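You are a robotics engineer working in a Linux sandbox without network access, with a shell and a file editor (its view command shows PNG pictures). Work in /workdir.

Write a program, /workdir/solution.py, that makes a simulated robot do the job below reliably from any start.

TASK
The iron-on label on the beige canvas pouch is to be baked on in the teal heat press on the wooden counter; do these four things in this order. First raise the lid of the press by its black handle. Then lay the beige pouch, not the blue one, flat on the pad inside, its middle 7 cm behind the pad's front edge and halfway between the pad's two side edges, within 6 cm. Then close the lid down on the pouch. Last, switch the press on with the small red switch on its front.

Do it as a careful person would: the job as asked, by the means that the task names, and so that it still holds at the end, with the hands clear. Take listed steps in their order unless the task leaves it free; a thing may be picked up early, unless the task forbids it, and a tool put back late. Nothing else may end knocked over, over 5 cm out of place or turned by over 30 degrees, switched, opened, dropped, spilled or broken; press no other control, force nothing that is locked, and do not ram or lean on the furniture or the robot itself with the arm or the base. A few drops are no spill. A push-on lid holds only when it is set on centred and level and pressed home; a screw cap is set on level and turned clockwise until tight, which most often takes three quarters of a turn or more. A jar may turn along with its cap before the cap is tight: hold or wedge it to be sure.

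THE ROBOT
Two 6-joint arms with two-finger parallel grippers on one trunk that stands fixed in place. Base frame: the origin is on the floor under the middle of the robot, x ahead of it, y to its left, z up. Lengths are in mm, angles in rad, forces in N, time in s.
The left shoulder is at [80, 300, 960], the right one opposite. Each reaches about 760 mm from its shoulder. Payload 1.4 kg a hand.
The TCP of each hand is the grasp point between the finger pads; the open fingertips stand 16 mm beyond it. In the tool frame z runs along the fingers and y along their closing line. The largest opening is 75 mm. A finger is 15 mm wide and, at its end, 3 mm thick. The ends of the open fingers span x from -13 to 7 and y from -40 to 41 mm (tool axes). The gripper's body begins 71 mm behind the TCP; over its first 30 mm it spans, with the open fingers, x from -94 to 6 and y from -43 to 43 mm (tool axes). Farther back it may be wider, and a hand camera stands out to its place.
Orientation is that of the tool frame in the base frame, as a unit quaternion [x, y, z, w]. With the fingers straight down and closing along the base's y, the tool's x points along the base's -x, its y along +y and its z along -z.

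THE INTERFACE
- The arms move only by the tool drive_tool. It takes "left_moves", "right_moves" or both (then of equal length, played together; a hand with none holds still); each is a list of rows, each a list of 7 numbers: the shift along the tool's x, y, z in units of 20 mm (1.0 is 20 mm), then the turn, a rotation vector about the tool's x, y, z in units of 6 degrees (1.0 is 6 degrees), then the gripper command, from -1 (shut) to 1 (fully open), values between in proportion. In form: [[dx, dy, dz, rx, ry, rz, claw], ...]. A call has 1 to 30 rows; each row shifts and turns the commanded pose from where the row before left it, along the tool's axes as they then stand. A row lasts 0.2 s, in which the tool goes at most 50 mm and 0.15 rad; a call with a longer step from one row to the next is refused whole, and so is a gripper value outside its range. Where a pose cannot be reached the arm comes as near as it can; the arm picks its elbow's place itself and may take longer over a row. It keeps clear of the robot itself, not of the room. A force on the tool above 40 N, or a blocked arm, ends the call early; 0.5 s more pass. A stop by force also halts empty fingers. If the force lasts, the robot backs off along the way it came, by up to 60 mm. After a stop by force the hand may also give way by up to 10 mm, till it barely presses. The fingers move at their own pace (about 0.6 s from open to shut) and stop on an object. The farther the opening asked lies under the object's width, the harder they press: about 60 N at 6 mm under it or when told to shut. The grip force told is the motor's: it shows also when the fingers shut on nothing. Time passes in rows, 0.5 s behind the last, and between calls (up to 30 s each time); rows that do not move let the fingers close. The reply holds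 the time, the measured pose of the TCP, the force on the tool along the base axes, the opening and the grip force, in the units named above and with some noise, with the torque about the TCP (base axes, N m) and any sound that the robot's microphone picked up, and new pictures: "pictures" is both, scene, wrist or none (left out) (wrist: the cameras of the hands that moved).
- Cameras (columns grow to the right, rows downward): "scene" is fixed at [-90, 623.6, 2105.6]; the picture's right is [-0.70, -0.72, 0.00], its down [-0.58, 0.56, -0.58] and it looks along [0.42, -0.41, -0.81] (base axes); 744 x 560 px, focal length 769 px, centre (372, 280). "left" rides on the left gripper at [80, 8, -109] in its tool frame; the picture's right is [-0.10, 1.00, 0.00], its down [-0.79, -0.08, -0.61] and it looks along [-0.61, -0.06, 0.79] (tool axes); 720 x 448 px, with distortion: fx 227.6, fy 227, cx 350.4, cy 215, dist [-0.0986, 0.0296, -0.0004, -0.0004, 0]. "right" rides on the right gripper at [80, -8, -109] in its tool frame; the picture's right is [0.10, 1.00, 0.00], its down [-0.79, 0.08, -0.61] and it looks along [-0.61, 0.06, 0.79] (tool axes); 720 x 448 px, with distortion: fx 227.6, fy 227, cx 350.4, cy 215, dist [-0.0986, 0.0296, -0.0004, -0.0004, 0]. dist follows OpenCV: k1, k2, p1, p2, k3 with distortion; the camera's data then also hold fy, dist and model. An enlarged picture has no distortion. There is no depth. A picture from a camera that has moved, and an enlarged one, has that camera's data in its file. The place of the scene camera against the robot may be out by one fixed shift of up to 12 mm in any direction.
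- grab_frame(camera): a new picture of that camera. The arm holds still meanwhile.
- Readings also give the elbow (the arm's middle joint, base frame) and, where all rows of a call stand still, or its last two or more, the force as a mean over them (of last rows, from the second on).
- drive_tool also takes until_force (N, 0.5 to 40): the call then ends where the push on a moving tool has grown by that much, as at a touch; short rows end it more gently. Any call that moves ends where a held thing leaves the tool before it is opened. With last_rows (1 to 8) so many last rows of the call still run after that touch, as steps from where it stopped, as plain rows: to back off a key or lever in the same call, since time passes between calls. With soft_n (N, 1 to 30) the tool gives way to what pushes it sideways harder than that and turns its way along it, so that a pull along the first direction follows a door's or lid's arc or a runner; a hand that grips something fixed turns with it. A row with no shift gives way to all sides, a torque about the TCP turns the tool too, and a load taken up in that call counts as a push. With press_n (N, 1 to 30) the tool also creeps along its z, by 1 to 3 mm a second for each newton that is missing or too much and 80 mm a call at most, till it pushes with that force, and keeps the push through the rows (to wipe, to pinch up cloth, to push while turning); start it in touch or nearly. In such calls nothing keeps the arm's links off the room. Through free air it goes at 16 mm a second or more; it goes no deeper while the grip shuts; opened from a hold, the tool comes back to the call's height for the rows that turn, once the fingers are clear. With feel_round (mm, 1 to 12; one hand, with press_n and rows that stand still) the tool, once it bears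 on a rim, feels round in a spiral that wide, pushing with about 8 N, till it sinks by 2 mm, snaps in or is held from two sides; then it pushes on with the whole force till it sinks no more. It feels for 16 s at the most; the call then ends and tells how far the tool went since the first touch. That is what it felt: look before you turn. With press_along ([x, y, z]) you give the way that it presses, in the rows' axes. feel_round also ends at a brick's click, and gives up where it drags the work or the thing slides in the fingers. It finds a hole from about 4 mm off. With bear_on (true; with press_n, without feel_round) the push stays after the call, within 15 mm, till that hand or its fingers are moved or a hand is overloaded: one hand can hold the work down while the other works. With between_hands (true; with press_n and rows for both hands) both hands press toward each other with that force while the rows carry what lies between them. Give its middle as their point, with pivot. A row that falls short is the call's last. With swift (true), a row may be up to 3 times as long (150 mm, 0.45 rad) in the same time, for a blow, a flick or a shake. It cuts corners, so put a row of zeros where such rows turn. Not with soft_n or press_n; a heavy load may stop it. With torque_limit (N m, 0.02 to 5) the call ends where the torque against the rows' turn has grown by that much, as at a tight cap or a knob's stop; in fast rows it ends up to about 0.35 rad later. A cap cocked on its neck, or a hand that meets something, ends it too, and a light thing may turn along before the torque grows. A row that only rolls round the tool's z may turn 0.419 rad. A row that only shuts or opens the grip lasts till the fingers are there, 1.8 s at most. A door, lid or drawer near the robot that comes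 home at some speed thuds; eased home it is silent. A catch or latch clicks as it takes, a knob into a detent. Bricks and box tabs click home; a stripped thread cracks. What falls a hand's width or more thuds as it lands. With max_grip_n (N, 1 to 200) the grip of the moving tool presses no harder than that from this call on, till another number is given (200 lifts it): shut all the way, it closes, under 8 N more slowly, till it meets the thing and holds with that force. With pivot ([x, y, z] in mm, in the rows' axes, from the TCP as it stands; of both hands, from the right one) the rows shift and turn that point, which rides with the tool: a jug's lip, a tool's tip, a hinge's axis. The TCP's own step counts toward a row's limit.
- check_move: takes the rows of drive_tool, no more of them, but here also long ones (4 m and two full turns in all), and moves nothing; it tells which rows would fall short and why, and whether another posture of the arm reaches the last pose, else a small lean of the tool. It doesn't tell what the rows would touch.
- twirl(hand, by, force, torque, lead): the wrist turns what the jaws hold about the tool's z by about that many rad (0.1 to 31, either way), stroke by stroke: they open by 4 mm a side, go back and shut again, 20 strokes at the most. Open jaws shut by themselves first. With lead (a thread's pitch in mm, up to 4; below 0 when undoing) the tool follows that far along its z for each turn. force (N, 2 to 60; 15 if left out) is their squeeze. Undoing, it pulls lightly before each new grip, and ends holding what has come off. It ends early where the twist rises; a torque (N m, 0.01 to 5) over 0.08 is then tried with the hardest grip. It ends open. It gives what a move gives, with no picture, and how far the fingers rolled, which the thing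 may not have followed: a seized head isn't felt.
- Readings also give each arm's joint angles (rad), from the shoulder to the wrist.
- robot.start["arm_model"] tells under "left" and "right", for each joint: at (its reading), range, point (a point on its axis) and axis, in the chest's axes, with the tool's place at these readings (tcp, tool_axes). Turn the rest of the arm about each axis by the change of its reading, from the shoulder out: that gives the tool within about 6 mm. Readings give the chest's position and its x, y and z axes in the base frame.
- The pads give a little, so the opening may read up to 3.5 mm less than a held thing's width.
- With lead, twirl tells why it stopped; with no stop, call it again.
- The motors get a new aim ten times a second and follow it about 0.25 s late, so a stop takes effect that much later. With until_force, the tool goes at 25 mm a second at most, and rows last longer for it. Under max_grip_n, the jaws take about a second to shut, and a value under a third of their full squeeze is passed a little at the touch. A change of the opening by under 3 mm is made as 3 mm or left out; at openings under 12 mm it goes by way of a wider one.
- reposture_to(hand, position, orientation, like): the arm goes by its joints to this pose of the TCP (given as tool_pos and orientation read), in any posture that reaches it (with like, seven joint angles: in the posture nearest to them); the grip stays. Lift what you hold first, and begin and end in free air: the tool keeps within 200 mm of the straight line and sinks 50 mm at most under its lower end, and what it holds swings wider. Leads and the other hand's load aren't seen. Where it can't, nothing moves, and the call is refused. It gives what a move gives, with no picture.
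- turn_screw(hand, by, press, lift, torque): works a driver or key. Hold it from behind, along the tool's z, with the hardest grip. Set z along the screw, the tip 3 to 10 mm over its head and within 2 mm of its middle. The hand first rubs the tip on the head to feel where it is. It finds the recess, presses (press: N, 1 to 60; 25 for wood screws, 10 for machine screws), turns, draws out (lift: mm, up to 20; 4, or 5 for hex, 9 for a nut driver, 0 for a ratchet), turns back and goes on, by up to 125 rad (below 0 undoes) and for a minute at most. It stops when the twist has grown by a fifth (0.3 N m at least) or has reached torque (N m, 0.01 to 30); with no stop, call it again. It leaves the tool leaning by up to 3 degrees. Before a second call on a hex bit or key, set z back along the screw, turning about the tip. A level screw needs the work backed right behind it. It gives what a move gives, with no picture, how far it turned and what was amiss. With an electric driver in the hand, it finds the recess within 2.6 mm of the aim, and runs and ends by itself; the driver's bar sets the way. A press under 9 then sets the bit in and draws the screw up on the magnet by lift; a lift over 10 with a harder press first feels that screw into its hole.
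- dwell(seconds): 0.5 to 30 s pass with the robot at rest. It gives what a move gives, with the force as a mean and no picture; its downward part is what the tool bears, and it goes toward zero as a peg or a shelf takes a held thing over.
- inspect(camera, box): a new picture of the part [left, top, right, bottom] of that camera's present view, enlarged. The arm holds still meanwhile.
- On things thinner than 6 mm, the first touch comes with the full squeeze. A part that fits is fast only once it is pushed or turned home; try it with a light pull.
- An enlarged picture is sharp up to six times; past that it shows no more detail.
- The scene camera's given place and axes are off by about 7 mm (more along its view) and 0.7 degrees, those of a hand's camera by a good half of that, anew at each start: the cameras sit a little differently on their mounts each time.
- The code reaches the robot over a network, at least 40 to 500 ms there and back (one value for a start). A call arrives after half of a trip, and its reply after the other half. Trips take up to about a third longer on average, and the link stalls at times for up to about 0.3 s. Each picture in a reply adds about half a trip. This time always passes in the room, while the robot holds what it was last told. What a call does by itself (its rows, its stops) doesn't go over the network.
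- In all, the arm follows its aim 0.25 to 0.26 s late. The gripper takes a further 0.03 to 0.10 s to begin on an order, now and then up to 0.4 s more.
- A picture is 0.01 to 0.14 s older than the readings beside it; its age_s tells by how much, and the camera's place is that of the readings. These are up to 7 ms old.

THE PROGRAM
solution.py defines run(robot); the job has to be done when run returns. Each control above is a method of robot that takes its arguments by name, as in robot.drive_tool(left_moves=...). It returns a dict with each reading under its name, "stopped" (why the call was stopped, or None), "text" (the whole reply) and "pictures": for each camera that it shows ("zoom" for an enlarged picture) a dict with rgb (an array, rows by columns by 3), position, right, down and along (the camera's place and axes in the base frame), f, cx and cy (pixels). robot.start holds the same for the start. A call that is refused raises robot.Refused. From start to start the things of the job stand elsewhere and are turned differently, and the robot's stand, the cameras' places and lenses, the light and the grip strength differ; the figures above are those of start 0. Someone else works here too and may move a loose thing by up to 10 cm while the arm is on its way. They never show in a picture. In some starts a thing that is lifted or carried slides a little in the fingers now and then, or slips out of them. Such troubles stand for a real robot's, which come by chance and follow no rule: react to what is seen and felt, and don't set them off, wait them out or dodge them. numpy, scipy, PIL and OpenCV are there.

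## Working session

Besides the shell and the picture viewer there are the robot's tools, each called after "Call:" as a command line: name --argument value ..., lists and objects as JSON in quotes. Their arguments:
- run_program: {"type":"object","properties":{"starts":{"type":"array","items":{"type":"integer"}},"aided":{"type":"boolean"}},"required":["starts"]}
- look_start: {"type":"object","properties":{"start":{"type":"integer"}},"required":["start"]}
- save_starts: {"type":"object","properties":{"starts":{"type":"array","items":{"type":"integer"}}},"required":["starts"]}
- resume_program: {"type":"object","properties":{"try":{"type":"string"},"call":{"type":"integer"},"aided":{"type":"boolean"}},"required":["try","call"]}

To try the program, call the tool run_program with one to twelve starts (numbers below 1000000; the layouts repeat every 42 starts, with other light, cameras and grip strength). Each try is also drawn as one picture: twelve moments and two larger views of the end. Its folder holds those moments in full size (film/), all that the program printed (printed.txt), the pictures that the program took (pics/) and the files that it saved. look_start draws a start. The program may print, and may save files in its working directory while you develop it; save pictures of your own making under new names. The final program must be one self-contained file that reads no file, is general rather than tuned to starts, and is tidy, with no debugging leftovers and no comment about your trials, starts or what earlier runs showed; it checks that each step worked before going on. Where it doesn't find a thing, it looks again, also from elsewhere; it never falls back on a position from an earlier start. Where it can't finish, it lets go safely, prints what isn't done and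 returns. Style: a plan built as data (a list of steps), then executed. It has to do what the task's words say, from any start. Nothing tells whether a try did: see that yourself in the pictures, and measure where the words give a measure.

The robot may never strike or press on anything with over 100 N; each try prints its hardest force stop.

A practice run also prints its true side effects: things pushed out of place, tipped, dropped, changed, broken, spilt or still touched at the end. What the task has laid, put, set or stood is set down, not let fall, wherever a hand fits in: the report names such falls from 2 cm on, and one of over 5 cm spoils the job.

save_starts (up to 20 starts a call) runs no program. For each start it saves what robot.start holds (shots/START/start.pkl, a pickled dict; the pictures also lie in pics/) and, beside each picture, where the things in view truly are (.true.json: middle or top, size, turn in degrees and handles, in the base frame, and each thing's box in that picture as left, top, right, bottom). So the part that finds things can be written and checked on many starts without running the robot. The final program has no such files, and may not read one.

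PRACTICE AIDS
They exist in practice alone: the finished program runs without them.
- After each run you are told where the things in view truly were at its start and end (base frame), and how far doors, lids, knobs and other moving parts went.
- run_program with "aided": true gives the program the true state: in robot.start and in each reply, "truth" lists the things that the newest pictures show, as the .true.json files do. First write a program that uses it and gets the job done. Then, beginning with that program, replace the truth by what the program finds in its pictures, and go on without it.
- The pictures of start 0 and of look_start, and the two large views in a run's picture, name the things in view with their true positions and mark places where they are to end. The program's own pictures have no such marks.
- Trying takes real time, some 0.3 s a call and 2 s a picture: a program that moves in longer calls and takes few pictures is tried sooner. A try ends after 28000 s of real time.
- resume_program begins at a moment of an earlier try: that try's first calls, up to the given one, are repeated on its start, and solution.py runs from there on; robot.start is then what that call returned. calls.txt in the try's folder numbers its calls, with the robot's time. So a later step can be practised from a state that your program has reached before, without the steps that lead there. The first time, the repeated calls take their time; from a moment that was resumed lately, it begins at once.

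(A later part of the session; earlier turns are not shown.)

```bash
cd /workdir; sed -n 1,420p dev/main.py
```

```text
"""Bake the iron-on label onto the beige pouch in the heat press.

The job is the list PLAN at the end of this file: raise the lid, lay the pouch on the pad, close
the lid, switch on. Every step is repeated until a picture shows that it is done.

Places are given in the press's frame, in mm: u runs from its front to its back, v to the left and
w up, from the middle of its front edge on the counter. The scene camera finds that frame. The
arms' readings are some degrees and millimetres off, so before each touch the hand's own camera is
matched to a model of the press and the pouch, which tells where the hand truly is.
"""
import itertools
from collections import Counter, namedtuple
from functools import partial

import cv2
import numpy as np
from scipy.ndimage import map_coordinates
from scipy.spatial.transform import Rotation

U, V, W = np.eye(3)

# The press, the counter and the pouch (mm, degrees).
MIDDLE = np.array([190.0, 0.0, 90.0])
HINGE = np.array([360.0, 0.0, 130.0])
BAR = np.array([-30.0, 0.0, 170.0])
BAR_WIDTH = 19.0
PAD_FRONT, PAD_BACK, PAD_HALF_WIDTH, PAD_TOP = 30.0, 280.0, 140.0, 75.0
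SWITCH_PIVOT = np.array([0.0, -120.0, 28.0])
SWITCH_ON = 40.0
TRIM_WIDTH = 12.0
POUCH_HALF = np.array([90.0, 75.0, 3.0])
LABEL_HALF = 52.5

# The job.
GOAL = np.array([PAD_FRONT + 70.0, 0.0])
GOAL_TOLERANCE = 35.0
LID_AIM, LID_OPEN, LID_SHUT = 53.0, 46.0, 0.8

# Forces (N).
CATCH_FORCES, SHUTTING_FORCE = (21.0, 25.0, 30.0), 13.0
LID_DRAG = 4.0
SLIDE_PRESS, SLIDE_DRAG = 6.0, 2.0
SWITCH_FORCE = 3.0

# Handling the pouch (mm).
SAFE_INSIDE = (30.0, 45.0)
EDGE_GAP, PAD_GAP = 10.0, 7.0
CARRY_HEIGHT = 38.0
SLIDE_COST = 3.0
SEARCH_SPOTS = [(40, -300, 0), (120, 0, PAD_TOP), (200, -300, 0), (60, -480, 0)]

# The gripper (mm).
FINGER_TIP = 16.0
FULL_OPENING = 75.0
EMPTY = 1.5

# The arms' joints (rad, N m/rad).
PARKED = np.array([0.9, -0.6, 2.1, 0.6, 1.57, 0.0])
SLACK = np.radians([0.2, 0.8, 0.5, 0.45, 0.3, 0.25])
STIFFNESS = np.array([80.0, 80.0, 80.0, 40.0, 10.0, 10.0])


class Setback(Exception):
    """An attempt cannot go on."""


# ---------------------------------------------------------------------------------- geometry

def unit(vector):
    return np.asarray(vector, float) / np.linalg.norm(vector)


def turn(axis, angle):
    """The matrix of a turn by angle (rad) about a unit axis."""
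    x, y, z = axis
    skew = np.array([[0, -z, y], [z, 0, -x], [-y, x, 0]])
    return np.eye(3) + np.sin(angle) * skew + (1 - np.cos(angle)) * skew @ skew


def angle_about(axis, a, b):
    """The turn about a unit axis that brings vector a over vector b."""
    return np.arctan2(axis @ np.cross(a, b), a @ b - (a @ axis) * (b @ axis))


def rotation_vector(matrix):
    return Rotation.from_matrix(matrix).as_rotvec()


def tool_axes(pitch, yaw, side, across=None):
    """Fingers pitched down and yawed left (degrees), closing up and down or square to `across`.

    The hand's camera is on the left for side 1 and on the right for side -1.
    """
    z = turn(W, np.radians(yaw)) @ turn(V, np.radians(pitch)) @ U
    y = side * unit(np.cross(z, np.cross(W, z) if across is None else across))
    return np.column_stack([np.cross(y, z), y, z])


def between(start, end, step, step_angle, least=0):
    """Poses along the straight way from one pose (left out) to another."""
    (p0, r0), (p1, r1) = start, end
    spin = rotation_vector(r0.T @ r1)
    count = int(max(np.linalg.norm(p1 - p0) / step, np.linalg.norm(spin) / step_angle, least)) + 1
    shares = np.arange(1, count + 1) / count
    turns = Rotation.from_rotvec(shares[:, None] * spin).as_matrix()
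    return [(p0 + share * (p1 - p0), r0 @ part) for share, part in zip(shares, turns)]


# ------------------------------------------------------------------------------------- model

Box = namedtuple("Box", "name tone centre axes half rounding")
POUCH_KEYS = ("pouch_u", "pouch_v", "pouch_w", "pouch_yaw")


def bar_at(lid):
    return HINGE + turn(V, np.radians(lid)) @ (BAR - HINGE)


def pouch_pose(state):
    return (np.array([state["pouch_u"], state["pouch_v"], state["pouch_w"]]),
            turn(W, np.radians(state["pouch_yaw"])))


def without_pouch(state):
    return {key: value for key, value in state.items() if key not in POUCH_KEYS}


def model(state):
    """The press, and the pouch if its place is known, as boxes with rounded edges.

    The state holds the angles of lid and switch, the u of the counter's edge and the pouch's pose.
    """
    def box(name, tone, low, high, rounding, axes=np.eye(3), pivot=HINGE):
        low, high = np.array(low, float), np.array(high, float)
        centre = pivot + axes @ ((low + high) / 2 - pivot)
        return Box(name, tone, centre, axes, (high - low) / 2, rounding)

    lid = turn(V, np.radians(state["lid"]))
    lever = turn(V, np.radians(state["switch"] - SWITCH_ON / 2))
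    boxes = [
        box("base", "teal", (0, -150, 0), (410, 150, 56), 9),
        box("pad", "red", (PAD_FRONT, -PAD_HALF_WIDTH, 56), (PAD_BACK, PAD_HALF_WIDTH, PAD_TOP), 1.5),
        box("post", "teal", (336, -60, 48), (410, 60, 121), 9),
        box("dial", None, (-20, -65, 17), (0, -35, 47), 3),
        box("switch", "red", (-22, -127, 25), (0, -113, 31), 1.5, lever, SWITCH_PIVOT),
        box("platen", None, (30, -140, 81), (280, 140, 97), 1, lid),
        box("lid", "teal", (29, -141, 93), (281, 141, 125), 10, lid),
        box("beam", None, (150, -30, 125), (370, 30, 143), 3, lid),
        box("bar", "black", (-39.5, -75, 160.5), (-20.5, 75, 179.5), 9.4, lid),
    ]
    root = np.array([60.0, 0.0, 128.0])
    slope = turn(V, angle_about(V, U, root - BAR))
    for v in (-80, 80):
        centre = HINGE + lid @ ((root + BAR) / 2 + v * V - HINGE)
        boxes.append(Box("leg", "black", centre, lid @ slope, np.array([48, 9.5, 9.5]), 9.4))
    if "pouch_u" in state:
        centre, axes = pouch_pose(state)
        boxes.append(Box("pouch", None, centre, axes, POUCH_HALF, 0.5))
        boxes.append(Box("label", "label", centre + 3.1 * W, axes,
                         np.array([LABEL_HALF, LABEL_HALF, 0.1]), 0.0))
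    boxes.append(box("trim", "trim", (state["edge"], -600, -0.1), (state["edge"] + TRIM_WIDTH, 170, 0), 0))
    return boxes


def stacked(boxes):
    return Box(*(np.array(column) for column in zip(*boxes)))


def first_hit(eye, rays, boxes, skip=None):
    """For each ray, the share of its length at which it first enters a box, and that box's number."""
    start = np.einsum("bi,bij->bj", eye - boxes.centre, boxes.axes)
    way = np.einsum("ni,bij->nbj", rays, boxes.axes) + 1e-9
    half = np.maximum(boxes.half - 1 - 0.2 * boxes.rounding[:, None], 0)
    low, high = (-half - start) / way, (half - start) / way
    enter, leave = np.minimum(low, high).max(2), np.maximum(low, high).min(2)
    enter[(enter >= leave) | (enter < 0)] = np.inf
    if skip is not None:
        enter[np.arange(len(rays)), skip] = np.inf
    return enter.min(1), enter.argmin(1)


def distances(points, boxes):
    """The distance of each point from the nearest box; below zero inside one."""
    excess = np.abs(np.einsum("nbi,bij->nbj", points[:, None] - boxes.centre, boxes.axes)) - boxes.half
    return (np.linalg.norm(np.maximum(excess, 0), axis=2) + np.minimum(excess.max(2), 0)).min(1)


def gripper_hulls(opening):
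    """Corner points, in tool axes, of the two fingers, the gripper's body and its motor."""
    outline = [(7, 16, 3), (-13, 16, 3), (8, -12, 13), (-25, -12, 13), (-50, -32, 20),
               (8, -58, 30), (-40, -58, 30), (-92, -45, 25), (-92, -58, 30)]
    fingers = [np.array([(x, side * (opening / 2 + y), z) for x, z, thick in outline for y in (0, thick)])
               for side in (-1, 1)]
    body = np.array(list(itertools.product((6, -44, -94), (-43, 0, 43), (-60, -101))), float)
    motor = np.array(list(itertools.product((-14, -74), (-30, 30), (-101, -135))), float)
    return fingers + [body, motor]


# ------------------------------------------------------------------------------------ vision

TONES = ("teal", "red", "black", "trim", "label")
CAMERA_KEYS = ("shift_u", "shift_v", "shift_w", "turn_u", "turn_v", "turn_w")
Match = namedtuple("Match", "state names good weights")


class View:
    """A picture and the pose in the press's frame that its camera is believed to have.

    A fit corrects that pose by a shift (mm) and a turn (degrees) about `pivot`.
    """

    def __init__(self, picture, eye, axes, pivot=None):
        self.picture, self.eye, self.axes = picture, eye, axes
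        self.pivot = eye if pivot is None else pivot
        self.rgb = cv2.GaussianBlur(picture["rgb"].astype(np.float32), (0, 0), 0.7)
        self.open = np.pad(np.ones(np.subtract(self.rgb.shape[:2], 6), np.uint8), 3)
        red, green, blue = self.rgb.transpose(2, 0, 1) + 5
        total = red + green + blue
        grey = 1.5 - 10 * np.ptp(self.rgb, axis=2) / total
        self.tones = np.stack([
            np.clip((green - red) / total / 0.14 + 0.1, 0, 1) * np.clip(2.6 - 20 * (blue - green) / total, 0, 1),
            np.clip(((red - 2 * green + blue) / total - 0.08) / 0.12, 0, 1),
            np.clip((380 - total) / 150, 0, 1) * np.clip(grey, 0, 1),
            -1.5 * np.log(total),
            (np.log(blue) - 0.5 * np.log(red)) / 0.25,
        ])

    def hide(self, points):
        """Leave out the part of the picture that a convex thing covers."""
        pixels, _ = self.project(points)
        hull = cv2.convexHull(np.clip(pixels, -5000, 5000).astype(np.int32))
        cv2.fillConvexPoly(self.open, hull, 0)
        cv2.polylines(self.open, [hull], True, 0, 12)

    def pose(self, correction):
        """Place and axes of the camera after a correction, or after each of a stack of them."""
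        spin = Rotation.from_rotvec(np.radians(correction[..., 3:])).as_matrix()
        return self.pivot + correction[..., :3] + spin @ (self.eye - self.pivot), spin @ self.axes

    def project(self, points, correction=np.zeros(6)):
        """The pixels of points, and whether each lies in the open part of the picture."""
        eye, axes = self.pose(correction)
        local = (points - eye[..., None, :]) @ axes
        flat = local[..., :2] / np.maximum(local[..., 2:], 1.0)
        square = (flat ** 2).sum(-1, keepdims=True)
        k1, k2 = self.picture.get("dist", (0, 0))[:2]
        focal = [self.picture["f"], self.picture.get("fy", self.picture["f"])]
        bounded = np.minimum(square, 5)
        pixels = flat * (1 + k1 * bounded + k2 * bounded ** 2) * focal + [self.picture["cx"], self.picture["cy"]]
        return pixels, (local[..., 2] > 10) & (self.open[self.index(pixels)] > 0)

    def index(self, pixels):
        rows, columns = self.open.shape
        return (np.clip(pixels[..., 1], 0, rows - 1).astype(int),
                np.clip(pixels[..., 0], 0, columns - 1).astype(int))

    def sample(self, image, pixels):
        return map_coordinates(image, [pixels[..., 1] - 0.5, pixels[..., 0] - 0.5], order=1, mode="nearest")


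def camera_axes(picture):
    return np.column_stack([picture[key] for key in ("right", "down", "along")])


def correction_in(state):
    return np.array([state.get(key, 0.0) for key in CAMERA_KEYS])


class Outline:
    """Points on the model's contours that a camera can see, each with the tone on its inner side."""

    def __init__(self, view, state, spacing=10.0):
        self.view = view
        self.eye = view.pose(correction_in(state))[0]
        boxes = model(state)
        rows = []
        for number, box in enumerate(boxes):
            seen_from = (self.eye - box.centre) @ box.axes
            for along, *signs in itertools.product(range(3), (-1, 1), (-1, 1)):
                others = [(along + 1) % 3, (along + 2) % 3]
                facing = signs * seen_from[others] > box.half[others]
                length = box.half[along] - box.rounding
                outer_trim = box.name == "trim" and (along != 1 or signs[1] < 0)
                if box.tone and facing[0] != facing[1] and length > 1 and not outer_trim:
                    count = max(3, int(2 * length / spacing))
                    spots = np.zeros((count, 3))
                    spots[:, others] = signs
                    spots[:, along] = 0.95 * ((np.arange(count) + 0.5) / count * 2 - 1)
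                    rows += [(number, along, *spot) for spot in spots]
        self.rows = np.array(rows)
        self.rows = self.rows[self.stands_out(stacked(boxes), state)]
        owners = self.rows[:, 0].astype(int)
        self.names = np.array([box.name for box in boxes])[owners]
        self.tones = np.array([TONES.index(boxes[owner].tone) for owner in owners], int)
        self.points, outward, along = self.place(state)
        correction = correction_in(state)
        self.pixels, self.inside = view.project(self.points, correction)
        tangent = view.project(self.points + along, correction)[0] - self.pixels
        scale = np.linalg.norm(tangent, axis=1) + 1e-9
        self.weights = np.clip(1.5 * scale, 0.2, 2.0)
        normal = tangent[:, ::-1] * [1, -1] / scale[:, None]
        away = view.project(self.points + outward, correction)[0] - self.pixels
        self.normals = normal * np.sign((normal * away).sum(1, keepdims=True))

    def place(self, state):
        """The contour points for a state, with their outward and lengthwise directions."""
        boxes = stacked(model(state))
        owner, along = self.rows[:, :2].astype(int).T
        axes, rounding, spots = boxes.axes[owner], boxes.rounding[owner, None], self.rows[:, 2:]
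        core = boxes.centre[owner] + np.einsum("nij,nj->ni", axes, spots * (boxes.half[owner] - rounding))
        lengthwise = axes[np.arange(len(owner)), :, along]
        corner = np.einsum("nij,nj->ni", axes, spots * (np.arange(3) != along[:, None]))
        outward = np.cross(lengthwise, core - self.eye)
        outward /= np.linalg.norm(outward, axis=1, keepdims=True)
        outward *= np.sign((outward * corner).sum(1, keepdims=True))
        return core + rounding * outward, outward, lengthwise

    def stands_out(self, boxes, state):
        """Which points are neither covered nor seen against a box of their own tone."""
        points, outward, _ = self.place(state)
        owner = self.rows[:, 0].astype(int)
        rays = points + 0.3 * outward - self.eye
        nearest, other = first_hit(self.eye, rays, boxes, skip=owner)
        alike = np.isfinite(nearest) & (boxes.tone[other] == boxes.tone[owner])
        return (nearest > 1 - 3 / np.linalg.norm(rays, axis=1)) & ~alike

    def agreement(self, corrections, reach):
        """For each correction of the camera, how well the tones change across the contours."""
        pixels, inside = self.view.project(self.points, corrections)
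        total = 0
        for share in (0.4, 1.0):
            inner, outer = (self.view.tones[(self.tones, *self.view.index(pixels + sign * share * reach * self.normals))]
                            for sign in (-1, 1))
            total = total + np.clip(inner - outer, -0.5, 1)
        return (total * inside) @ self.weights / 2

    def search(self, reach):
        """The picture's edge within reach (pixels) of each point, and whether there is one."""
        offsets = np.arange(-reach - 3, reach + 3.1, 0.5)
        lines = self.pixels[:, None] + offsets[:, None] * self.normals[:, None]
        profile = np.zeros(lines.shape[:2])
        for tone in set(self.tones):
            profile[self.tones == tone] = self.view.sample(self.view.tones[tone], lines[self.tones == tone])
        kernel = np.r_[np.ones(6), 0, -np.ones(6)] / 6
        drop = np.lib.stride_tricks.sliding_window_view(profile, len(kernel), axis=1) @ kernel
        drop *= self.view.open[self.view.index(lines[:, 6:-6])]
        best = (np.minimum(drop, 0.7 + 0.3 * drop) * (1 - 0.3 * np.abs(offsets[6:-6]) / reach)).argmax(1)
        found = self.inside & (drop[np.arange(len(best)), best] > 0.3)
        fine = offsets[6:-6][best, None] + np.arange(-3, 3.1, 0.5)
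        lines = self.pixels[:, None] + fine[..., None] * self.normals[:, None]
        colours = np.stack([self.view.sample(self.view.rgb[..., k], lines) for k in range(3)], -1)
        change = np.einsum("nsc,nc->ns", np.diff(colours, axis=1), colours[:, -1] - colours[:, 0])
        weight = np.maximum(change, 0) ** 2 + 1e-9
        return (weight * (fine[:, 1:] - 0.25)).sum(1) / weight.sum(1), found


def refine(view, state, prior, spread, reaches):
    """Move the values named in spread until the model's contours lie on the picture's edges.

    Each is held to its value in prior by its spread, a standard deviation.
    """
    keys = list(spread)
    sigma = np.array([spread[key] for key in keys])
    mean = np.array([prior.get(key, 0.0) for key in keys])
    state = {**dict.fromkeys(keys, 0.0), **state}
    for reach in reaches:
        outline = Outline(view, state)
        offsets, found = outline.search(reach)

        def displacement(key):
            trial = {**state, key: state[key] + 0.05}
            points = outline.points if key in CAMERA_KEYS else outline.place(trial)[0]
            pixels = view.project(points, correction_in(trial))[0]
            return ((pixels - outline.pixels) * outline.normals).sum(1)[found] / 0.05

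        slopes = np.column_stack([displacement(key) for key in keys])
        values, offsets = np.array([state[key] for key in keys]), offsets[found]
        trust = outline.weights[found] / max(1.5, reach / 3) ** 2
        step = np.zeros(len(keys))
        for scale in (1, 0.6, 0.4, 0.25, 0.25):
            weight = trust / (1 + ((offsets - slopes @ step) / (scale * reach)) ** 2)
            step = np.linalg.solve(slopes.T * weight @ slopes + np.diag(sigma ** -2.0),
                                   slopes.T * weight @ offsets + (mean - values) / sigma ** 2)
        state.update(zip(keys, values + step))
    outline = Outline(view, state)
    offsets, found = outline.search(4)
    good = found & (np.abs(offsets) < 1.8)
    return Match(state, *(column[outline.inside] for column in (outline.names, good, outline.weights)))


def camera_spread(shift, angle):
    return dict(zip(CAMERA_KEYS, [shift] * 3 + [angle] * 3))


def register(view, state, spread):
    """Fit a camera that may be far off: draw corrections, breed the best, refine the leaders."""
    sigma = np.array([spread[key] for key in CAMERA_KEYS])
    outline = Outline(view, state, spacing=20.0)
    random = np.random.default_rng(0)
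    drawn = random.normal(size=(2500, 6)) * sigma
    for reach, scatter in ((16, 0.3), (10, 0.15), (6, 0.0)):
        score = outline.agreement(drawn, reach) - 0.7 * ((drawn / sigma) ** 2).sum(1)
        leaders = drawn[np.argsort(-score)[:30]]
        drawn = np.repeat(leaders, 50, axis=0) + random.normal(size=(1500, 6)) * sigma * scatter
    matches = [refine(view, {**state, **dict(zip(CAMERA_KEYS, start))}, state, spread, (14, 10, 7, 5, 4))
               for start in [np.zeros(6), *leaders[:12:3]]]
    return max(matches, key=lambda match: merit(match, sigma))


def merit(match, sigma):
    return match.weights @ np.where(match.good, 1, -0.3) - ((correction_in(match.state) / sigma) ** 2).sum()


def scan(view, state, key, values):
    """Of the given values for one entry of the state, the one that suits the picture best."""
    return max(values, key=lambda value: Outline(view, {**state, key: value}).agreement(correction_in(state), 4))


def find_press(picture):
    """The origin and axes of the press's frame from one picture, or None."""
```

```bash
cd /workdir; sed -n 420,860p dev/main.py
```

```text
    """The origin and axes of the press's frame from one picture, or None."""
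    eye, axes = picture["position"], camera_axes(picture)
    view = View(picture, eye, axes)
    state = {"lid": 0.0, "switch": 0.0, "edge": -70.0}
    teal = cv2.morphologyEx((view.tones[0] > 0.6).astype(np.uint8), cv2.MORPH_CLOSE, np.ones((9, 9)))
    _, _, stats, centres = cv2.connectedComponentsWithStats(teal)
    shifts = np.array([(u, v, 0, 0, 0, 0) for u in range(-45, 46, 15) for v in range(-45, 46, 15)], float)
    guesses = []
    for column, row in centres[1:][np.argsort(-stats[1:, cv2.CC_STAT_AREA])[:3]]:
        ray = axes @ [(column - picture["cx"]) / picture["f"], (row - picture["cy"]) / picture["f"], 1]
        for height in (750, 850, 950):
            middle = eye + ray * (height + MIDDLE[2] - eye[2]) / ray[2]
            if ray[2] > 0 or np.linalg.norm(middle[:2]) > 1300:
                continue
            for yaw in np.arctan2(middle[1], middle[0]) + np.radians(np.arange(-84, 85, 6)):
                frame = turn(W, yaw)
                origin = middle - frame @ MIDDLE
                view.eye = view.pivot = (eye - origin) @ frame
                view.axes = frame.T @ axes
                score = Outline(view, state, spacing=20.0).agreement(shifts, 8)
                guesses.append((score.max(), view.eye + shifts[score.argmax(), :3], view.axes))
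    best = None
    for _, view.eye, view.axes in sorted(guesses, key=lambda guess: -guess[0])[:5]:
        view.pivot = MIDDLE
        spread = {**camera_spread(50, 0.7), "turn_w": 6}
        match = refine(view, state, state, spread, (14, 10, 7, 5, 4, 3))
        if best is None or match.good.sum() > best[0].good.sum():
            best = match, *view.pose(correction_in(match.state))
    if best is None or best[0].good.sum() < 90:
        return None
    _, local_eye, local_axes = best
    frame = axes @ local_axes.T
    middle = eye + frame @ (MIDDLE - local_eye)
    frame = turn(W, np.arctan2(frame[1, 0], frame[0, 0]))
    return middle - frame @ MIDDLE, frame


def label_spots(view, state, level, u_range, v_range):
    """Where, on a level surface, a pale square lies within a warmer rim: (score, u, v, yaw).

    The other pouch's label lies within a bluer rim and so does not count.
    """
    cell = 4.0
    us, vs = np.arange(*u_range, cell), np.arange(*v_range, cell)
    grid = np.stack(np.meshgrid(us, vs, [level], indexing="ij"), -1).reshape(-1, 3)
    pixels, inside = view.project(grid, correction_in(state))
    red, green, blue = (view.sample(view.rgb[..., k], pixels).reshape(len(us), -1) + 5 for k in range(3))
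    usable = (inside.reshape(red.shape) & (red > 75) & (green < 1.12 * red) & (green > 0.62 * red)
              & (blue < 1.25 * red)).astype(np.float32)
    paleness = np.log(blue) - 0.75 * np.log(red)

    def moments(kernel):
        share, first, second = (cv2.filter2D(usable * paleness ** power, -1, kernel / kernel.sum(),
                                             borderType=cv2.BORDER_CONSTANT) for power in range(3))
        mean = first / np.maximum(share, 1e-3)
        return share, mean, np.sqrt(np.maximum(second / np.maximum(share, 1e-3) - mean ** 2, 0))

    a, b = np.mgrid[-27:28, -27:28] * cell
    scores, yaws = [], np.arange(0, 90, 7.5)
    for cos, sin in zip(np.cos(np.radians(yaws)), np.sin(np.radians(yaws))):
        distance = np.maximum(np.abs(a * cos + b * sin), np.abs(b * cos - a * sin))
        inner = moments((distance < LABEL_HALF - 5).astype(np.float32))
        rim = moments(((distance > LABEL_HALF + 5) & (distance < POUCH_HALF[1] - 2)).astype(np.float32))
        seen = np.minimum(inner[0], rim[0]).clip(0)
        scores.append((seen > 0.35) * seen ** 0.5 * (inner[1] - rim[1]) / (inner[2] + rim[2] + 0.08))
    scores = np.array(scores)
    spots = []
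    for _ in range(3):
        k, i, j = np.unravel_index(scores.argmax(), scores.shape)
        if scores[k, i, j] > 0.5:
            spots.append((scores[k, i, j], us[i], vs[j], yaws[k]))
        scores[:, max(i - 15, 0):i + 16, max(j - 15, 0):j + 16] = 0
    return spots


def rim_colours(view, state, yaw):
    """Going outward along yaw: the change of colour from label to rim, and where a short side ends.

    None if too little of that side is in view.
    """
    centre, axes = pouch_pose({**state, "pouch_yaw": yaw})
    correction = correction_in(state)
    eye = view.pose(correction)[0]
    press = stacked(model(without_pouch(state)))
    colours, visible = [], True
    for distance in (LABEL_HALF - 9, POUCH_HALF[1] - 10, POUCH_HALF[1] + 8):
        strip = [(distance + a, b, POUCH_HALF[2]) for a in (-3, 0, 3) for b in range(-45, 46, 3)]
        points = centre + np.array(strip) @ axes.T
        pixels, inside = view.project(points, correction)
        visible = visible & inside & (first_hit(eye, points - eye, press)[0] > 0.99)
        colours.append(np.log(view.rgb[view.index(pixels)] + 5))
    return np.median(np.diff(colours, axis=0)[:, visible], axis=1) if visible.sum() > 20 else None


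def pouch_yaw(view, state):
    """Which way the pouch's length runs, given its label; None unless a beige rim is seen round it."""
    steps = [[], []]
    for quarter in range(4):
        changes = rim_colours(view, state, state["pouch_yaw"] + 90 * quarter)
        if changes is not None:
            (red, _, blue), further = changes
            if -0.8 < red < -0.02 and -0.7 < blue - red < -0.08:
                steps[quarter % 2].append(np.linalg.norm(further - 0.7 * further.mean()))
    if sum(map(len, steps)) < 3:
        return None
    least = [min(pair) for pair in steps]
    if max(least) < 1.7 * min(least) + 0.005:
        return None
    return state["pouch_yaw"] + 90 * np.argmin(least)


def pouch_spread(shift, angle):
    return {"pouch_u": shift, "pouch_v": shift, "pouch_yaw": angle}


def shows_label(match, least):
    label = match.good[match.names == "label"]
    return label.sum() >= max(least, 0.6 * len(label))


def find_pouch(view, state, spread):
    """A match with the beige pouch on the counter or on the pad, or None."""
    state = without_pouch(state)
    surfaces = [(0.0, (state["edge"] - 80, 520), (-800, 200))]
    if state["lid"] > 20:
        surfaces.append((PAD_TOP, (PAD_FRONT - 90, PAD_BACK + 20), (-220, 220)))
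    spots = [(*spot, level) for level, *ranges in surfaces
             for spot in label_spots(view, state, level + 2 * POUCH_HALF[2], *ranges)]
    for _, u, v, yaw, level in sorted(spots, reverse=True):
        guess = {**state, **dict(zip(POUCH_KEYS, (u, v, level + POUCH_HALF[2], yaw)))}
        prior = {key: value for key, value in guess.items() if key not in CAMERA_KEYS}
        match = refine(view, guess, prior, {**spread, **pouch_spread(40, 15)}, (12, 9, 7, 5, 4))
        match.state["pouch_yaw"] = pouch_yaw(view, match.state) if shows_label(match, 20) else None
        if match.state["pouch_yaw"] is not None:
            return match
    return None


# -------------------------------------------------------------------------------------- arms

class Chain:
    """An arm's six joints in the press's frame, from the robot's own model of them."""

    def __init__(self, start, hand, origin, frame):
        data = start["arm_model"][hand]
        chest = frame.T @ np.array(start["chest axes"]).T
        offset = (np.array(start["chest position"]) - origin) @ frame
        self.moving = [k for k, (low, high) in enumerate(data["range"]) if high > low]
        self.home = np.array(data["at"])[self.moving]
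        self.low, self.high = np.array(data["range"])[self.moving].T
        self.points = offset + np.array(data["point"])[self.moving] @ chest.T
        self.axes = np.array([unit(chest @ data["axis"][k]) for k in self.moving])
        self.tcp = offset + chest @ data["tcp"]
        self.tool = Rotation.from_matrix(chest @ np.array(data["tool_axes"]).T).as_matrix()
        self.straight = self.home[2] - angle_about(self.axes[1], *np.diff(self.points[1:4], axis=0))

    def forward(self, joints):
        """The tool's pose, and each joint's axis as a point and a direction."""
        spin, shift, points, axes = np.eye(3), np.zeros(3), [], []
        for point, axis, angle in zip(self.points, self.axes, joints - self.home):
            points.append(shift + spin @ point)
            axes.append(spin @ axis)
            spin = spin @ turn(axis, angle)
            shift = points[-1] - spin @ point
        return (shift + spin @ self.tcp, spin @ self.tool), np.array(points), np.array(axes)

    def give(self, joints, force):
        """How far the aims must lie beyond the soft joints for the tool to push with a force (N)."""
        (position, _), points, axes = self.forward(joints)
        return np.cross(axes, position - points) @ force / 1000 / STIFFNESS

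    def inverse(self, position, axes):
        """The joint angles for a pose, elbow up, or None if it is too far away."""
        at, about, across = self.points, self.axes, self.axes[1]
        wrist_home = at[5] + about[5] * ((at[4] - at[5]) @ about[5])
        spin = axes @ self.tool.T
        wrist = position + spin @ (wrist_home - self.tcp)
        swing = angle_about(about[0], wrist_home - at[0], wrist - at[0])
        back = turn(about[0], -swing)
        wrist, pointing = at[0] + back @ (wrist - at[0]), back @ spin @ about[5]
        yaw = ((np.arcsin(np.clip(pointing @ across, -1, 1)) - np.arcsin(about[5] @ across))
               * np.sign(np.cross(about[4], about[5]) @ across))
        tilt = angle_about(across, turn(about[4], yaw) @ about[5], pointing)
        span = wrist - turn(across, tilt) @ (wrist_home - at[3]) - at[1]
        upper, fore = at[2] - at[1], at[3] - at[2]
        cosine = (span @ span - upper @ upper - fore @ fore) / (2 * np.linalg.norm(upper) * np.linalg.norm(fore))
        if abs(cosine) > 1:
            return None
        elbow = np.arccos(cosine) - angle_about(across, upper, fore)
        lift = angle_about(across, upper + turn(across, elbow) @ fore, span)
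        rest = (turn(across, tilt) @ turn(about[4], yaw)).T @ back @ spin
        roll = angle_about(about[5], about[4], rest @ about[4])
        joints = self.home + [swing, lift, elbow, tilt - lift - elbow, yaw, roll]
        middle = (self.low + self.high) / 2
        return (joints - middle + np.pi) % (2 * np.pi) - np.pi + middle

    def margin(self, joints):
        """How far (rad) the joints are from their stops, and the arm from being stretched out."""
        return min((joints - self.low).min(), (self.high - joints).min(), joints[2] - self.straight - 0.25)


class Arm:
    """One arm. Its poses are true ones: the readings with the correction that its camera found."""

    def __init__(self, cell, hand):
        self.cell, self.hand = cell, hand
        self.chain = Chain(cell.robot.start, hand, cell.origin, cell.frame)
        self.shift, self.spin, self.doubt = np.zeros(3), np.eye(3), 18.0
        outward = np.sign(self.chain.axes[0] @ W) * (1 if hand == "left" else -1)
        self.parked = PARKED * [outward, 1, 1, 1, 1, 1]
        self.lead = np.zeros(6)
        self.opening = FULL_OPENING
        self.load = None
        self.way_back = None

    def read(self, name):
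        return self.cell.readings[f"{self.hand}_{name}"]

    @property
    def joints(self):
        return np.array(self.read("joint angles"))[self.chain.moving]

    @property
    def pose(self):
        position = (np.array(self.read("tool_pos")) - self.cell.origin) @ self.cell.frame
        axes = self.cell.frame.T @ Rotation.from_quat(self.read("orientation")).as_matrix()
        return position + self.shift, self.spin @ axes

    def pose_at(self, joints):
        position, axes = self.chain.forward(joints)[0]
        return position + self.shift, self.spin @ axes

    def solve(self, pose, margin=0.02):
        joints = self.chain.inverse(pose[0] - self.shift, self.spin.T @ pose[1])
        return joints if joints is not None and self.chain.margin(joints) > margin else None

    def is_near(self, pose, distance, angle):
        position, axes = self.pose
        return (np.linalg.norm(pose[0] - position) < distance
                and np.linalg.norm(rotation_vector(axes.T @ pose[1])) < np.radians(angle))

    def spheres(self, joints, opening, tips=True):
        """Centres and radii of spheres that cover the arm from its elbow on."""
        (position, axes), at, _ = self.chain.forward(joints)
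        wrist = at[5] + axes[:, 2] * ((at[4] - at[5]) @ axes[:, 2])
        links = np.vstack([np.linspace(at[2], at[3], 6), wrist, wrist + 1.8 * (at[4] - wrist)])
        hand = np.vstack(gripper_hulls(opening) + [[(85, 0, -113), (40, 0, -120), (-44, 0, -135)]])
        radii = np.r_[np.full(len(links), 44), np.zeros(len(hand) - 3), 24, 15, 35]
        keep = np.r_[np.full(len(links), True), tips | (hand[:, 2] < -70) | (hand[:, 0] < -45)]
        centres = np.vstack([links - position, hand @ axes.T]) @ self.spin.T + position + self.shift
        return centres[keep], radii[keep]

    def room(self, joints, opening, boxes, tips=True):
        """The gap between the arm and the nearest box."""
        centres, radii = self.spheres(joints, opening, tips)
        return (distances(centres, boxes) - radii).min()

    def aims(self, poses, step, pushes=None):
        """The joints' aims that take the tool through poses, step (mm) at a time, pushing as given (N).

        A joint sticks until its aim leads it by its slack, so each is led the way it is to go.
        """
        last, joints, force = self.pose, self.joints, np.zeros(3)
        lead, aims = np.clip(self.lead, -2 * SLACK, 2 * SLACK), []
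        for pose, push in zip(poses, np.zeros((len(poses), 3)) if pushes is None else pushes):
            way = between(last, pose, step, min(0.13, step / 120), 6 * np.linalg.norm(push - force) / step)
            for last, force in zip(way, np.linspace(force, push, len(way) + 1)[1:]):
                target = self.solve(last, margin=-0.2)
                if target is None:
                    raise Setback(f"the {self.hand} arm does not reach that far")
                lead = np.clip(lead + 10 * (target - joints), np.minimum(lead, -SLACK), np.maximum(lead, SLACK))
                joints = target
                aim = joints + lead + self.chain.give(joints, force)
                aims.append(np.clip(aim, self.chain.low + 0.005, self.chain.high - 0.005))
        return aims

    def drive(self, aims, **options):
        """Play the joints' aims as rows; why the arm stopped, or None."""
        rows, last = [], self.chain.forward(self.joints + self.lead)[0]
        claw = 2 * self.opening / FULL_OPENING - 1
        for aim in aims:
            for position, axes in between(last, self.chain.forward(aim)[0], 48, 0.14):
                row = [*(position - last[0]) @ last[1] / 20, *np.degrees(rotation_vector(last[1].T @ axes)) / 6, claw]
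                rows.append((np.round(row, 5).tolist(), aim))
                last = position, axes
        for first in range(0, len(rows), 30):
            moves, goals = zip(*rows[first:first + 30])
            reply = self.cell.call("drive_tool", **{f"{self.hand}_moves": list(moves)}, **options)
            aim_is_lost = reply["stopped"] or "out of reach" in reply["text"]
            self.lead = np.zeros(6) if aim_is_lost else goals[-1] - self.joints
            if reply["stopped"]:
                return reply["stopped"]
        return None

    def follow(self, poses, step=25, pushes=None):
        stopped = self.drive(self.aims(poses, step, pushes))
        if stopped:
            raise Setback(stopped)

    def push(self, force, step):
        """Build up a force (N) where the tool is; a stop against what holds it is no fault."""
        self.drive(self.aims([self.pose], step, [force]))

    def reach(self, pose, step=12, tolerance=2.5):
        """Go straight to a pose, then make up for what the soft joints left out."""
        self.follow([pose], step)
        for _ in range(3):
            if self.is_near(pose, tolerance, 1.5):
                break
            self.follow([pose], 2)

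    def grip(self, opening, force=200):
        self.opening = opening
        for _ in range(2):
            if not self.drive([self.joints + self.lead], max_grip_n=force):
                break

    def route(self, goal, opening):
        """Joint angles along a free way to a goal: the direct one, or one by way of a tucked arm."""
        start = self.joints
        boxes = self.cell.obstacles(self.cell.state, [arm for arm in self.cell.arms if arm is not self])
        ends = [(self.pose_at(joints)[0], self.room(joints, opening, boxes)) for joints in (start, goal)]

        def is_free(joints):
            position = self.pose_at(joints)[0]
            wanted = min(30, *(room + 0.15 * np.linalg.norm(position - end) for end, room in ends))
            return self.room(joints, opening, boxes) > wanted - 3

        random = np.random.default_rng(0)
        ways = [[start, goal]]
        for share in np.repeat(np.linspace(0.1, 1, 10), 25):
            vias = []
            for end in (start, goal):
                tucked = np.r_[end[0], PARKED[1:5], end[5]]
                via = end + share * random.uniform(0, 1.3, 6) * (tucked - end) + random.normal(0, 0.25 * share, 6)
                vias.append(np.clip(via, self.chain.low + 0.1, self.chain.high - 0.1))
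            ways.append([start, *vias, goal])
        for way in sorted(ways, key=lambda way: np.linalg.norm(np.diff(way, axis=0), axis=1).sum()):
            path = np.vstack([np.linspace(a, b, int(np.abs(b - a).max() / 0.06) + 2)[1:]
                              for a, b in zip(way, way[1:])])
            if all(map(is_free, path[::5])) and all(map(is_free, path)):
                return path
        raise Setback(f"the {self.hand} arm has no free way")

    def travel(self, goal, opening):
        path = self.route(goal, max(opening, self.opening))
        self.opening = opening
        self.follow([self.pose_at(joints) for joints in path], 42)

    def is_parked(self):
        return np.abs(self.joints - self.parked).max() < 0.3

    def park(self):
        if not self.is_parked():
            self.travel(self.parked, self.opening)

    def let_go(self):
        """Put down what the hand holds, open it and draw it back from the work."""
        if self.way_back is None:
            return
        (poses, opening, retreat), self.way_back = self.way_back, None
        if self.read("width") > EMPTY:
            self.drive(self.aims(poses, 12))
        self.grip(opening)
        self.load = None
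        position, axes = self.pose
        self.drive(self.aims([(position + shift, axes) for shift in retreat], 14))


# -------------------------------------------------------------------------------------- cell

Move = namedtuple("Move", "cost arm opening poses lids", defaults=[None])


class Cell:
    """The robot, and what it knows of the press and the pouch."""

    def __init__(self, robot):
        self.robot, self.readings, self.clicks = robot, dict(robot.start), 0
        self.origin, self.frame = self.locate_press()
        self.arms = [Arm(self, hand) for hand in ("left", "right")]
        self.tried = Counter()
        self.state = {"lid": 0.0, "switch": 0.0, "edge": -70.0}
        view = self.view("scene")
        fit = refine(view, self.state, self.state, camera_spread(10, 1), (7, 5, 4, 3)).state
        self.scene_correction = {key: fit[key] for key in CAMERA_KEYS}
        fit["edge"] = scan(view, fit, "edge", np.arange(-160, -20, 2.0))
        self.state["edge"] = refine(view, fit, fit, {"edge": 5}, (4, 3)).state["edge"]
        self.survey()

    def call(self, control, **arguments):
        reply = getattr(self.robot, control)(**arguments)
        self.readings.update(reply)
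        self.clicks += "click" in reply["text"]
        return reply

    def picture(self, camera):
        return self.call("grab_frame", camera=camera)["pictures"][camera]

    def locate_press(self):
        """Seek the press with each camera, raising the hands between the rounds."""
        for _ in range(3):
            for camera in ("scene", "left", "right"):
                found = find_press(self.picture(camera))
                if found:
                    return found
            rise = {f"{hand}_moves": [[*Rotation.from_quat(self.readings[f"{hand}_orientation"]).inv()
                                       .apply([-0.3, 0, 1]).tolist(), 0, 0, 0, 1]] * 4 for hand in ("left", "right")}
            self.call("drive_tool", **rise)
        raise Setback("the press is not to be seen")

    def view(self, camera, arm=None):
        picture = self.picture(camera)
        eye, axes = (picture["position"] - self.origin) @ self.frame, self.frame.T @ camera_axes(picture)
        if arm is None:
            return View(picture, eye, axes, MIDDLE)
        position, tool = arm.pose
        view = View(picture, position + arm.spin @ (eye + arm.shift - position), arm.spin @ axes, position)
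        for hull in gripper_hulls(arm.read("width")) + ([] if arm.load is None else [arm.load]):
            view.hide(position + hull @ tool.T)
        return view

    def survey(self):
        """Measure lid and pouch with the scene camera; whether it saw the pouch."""
        view = self.view("scene")
        state = {**without_pouch(self.state), **self.scene_correction}
        state["lid"] = scan(view, state, "lid", [state["lid"], *np.arange(0, 58, 2.0)])
        match = refine(view, state, state, {"lid": 2}, (5, 4, 3))
        if match.good[np.isin(match.names, ("lid", "leg", "bar"))].sum() >= 22:
            self.state["lid"] = match.state["lid"]
        held = any(arm.load is not None for arm in self.arms)
        match = None if held else find_pouch(view, {**state, "lid": self.state["lid"]}, {})
        if match:
            self.state.update({key: match.state[key] for key in POUCH_KEYS})
        return match is not None

    def look(self, arm):
        """Measure with the scene camera and the hand's: the hand's true pose, lid, switch and pouch."""
        seen = self.survey()
        view = self.view(arm.hand, arm)
        spread = {**camera_spread(arm.doubt, arm.doubt / 4), "lid": 0.7}
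```

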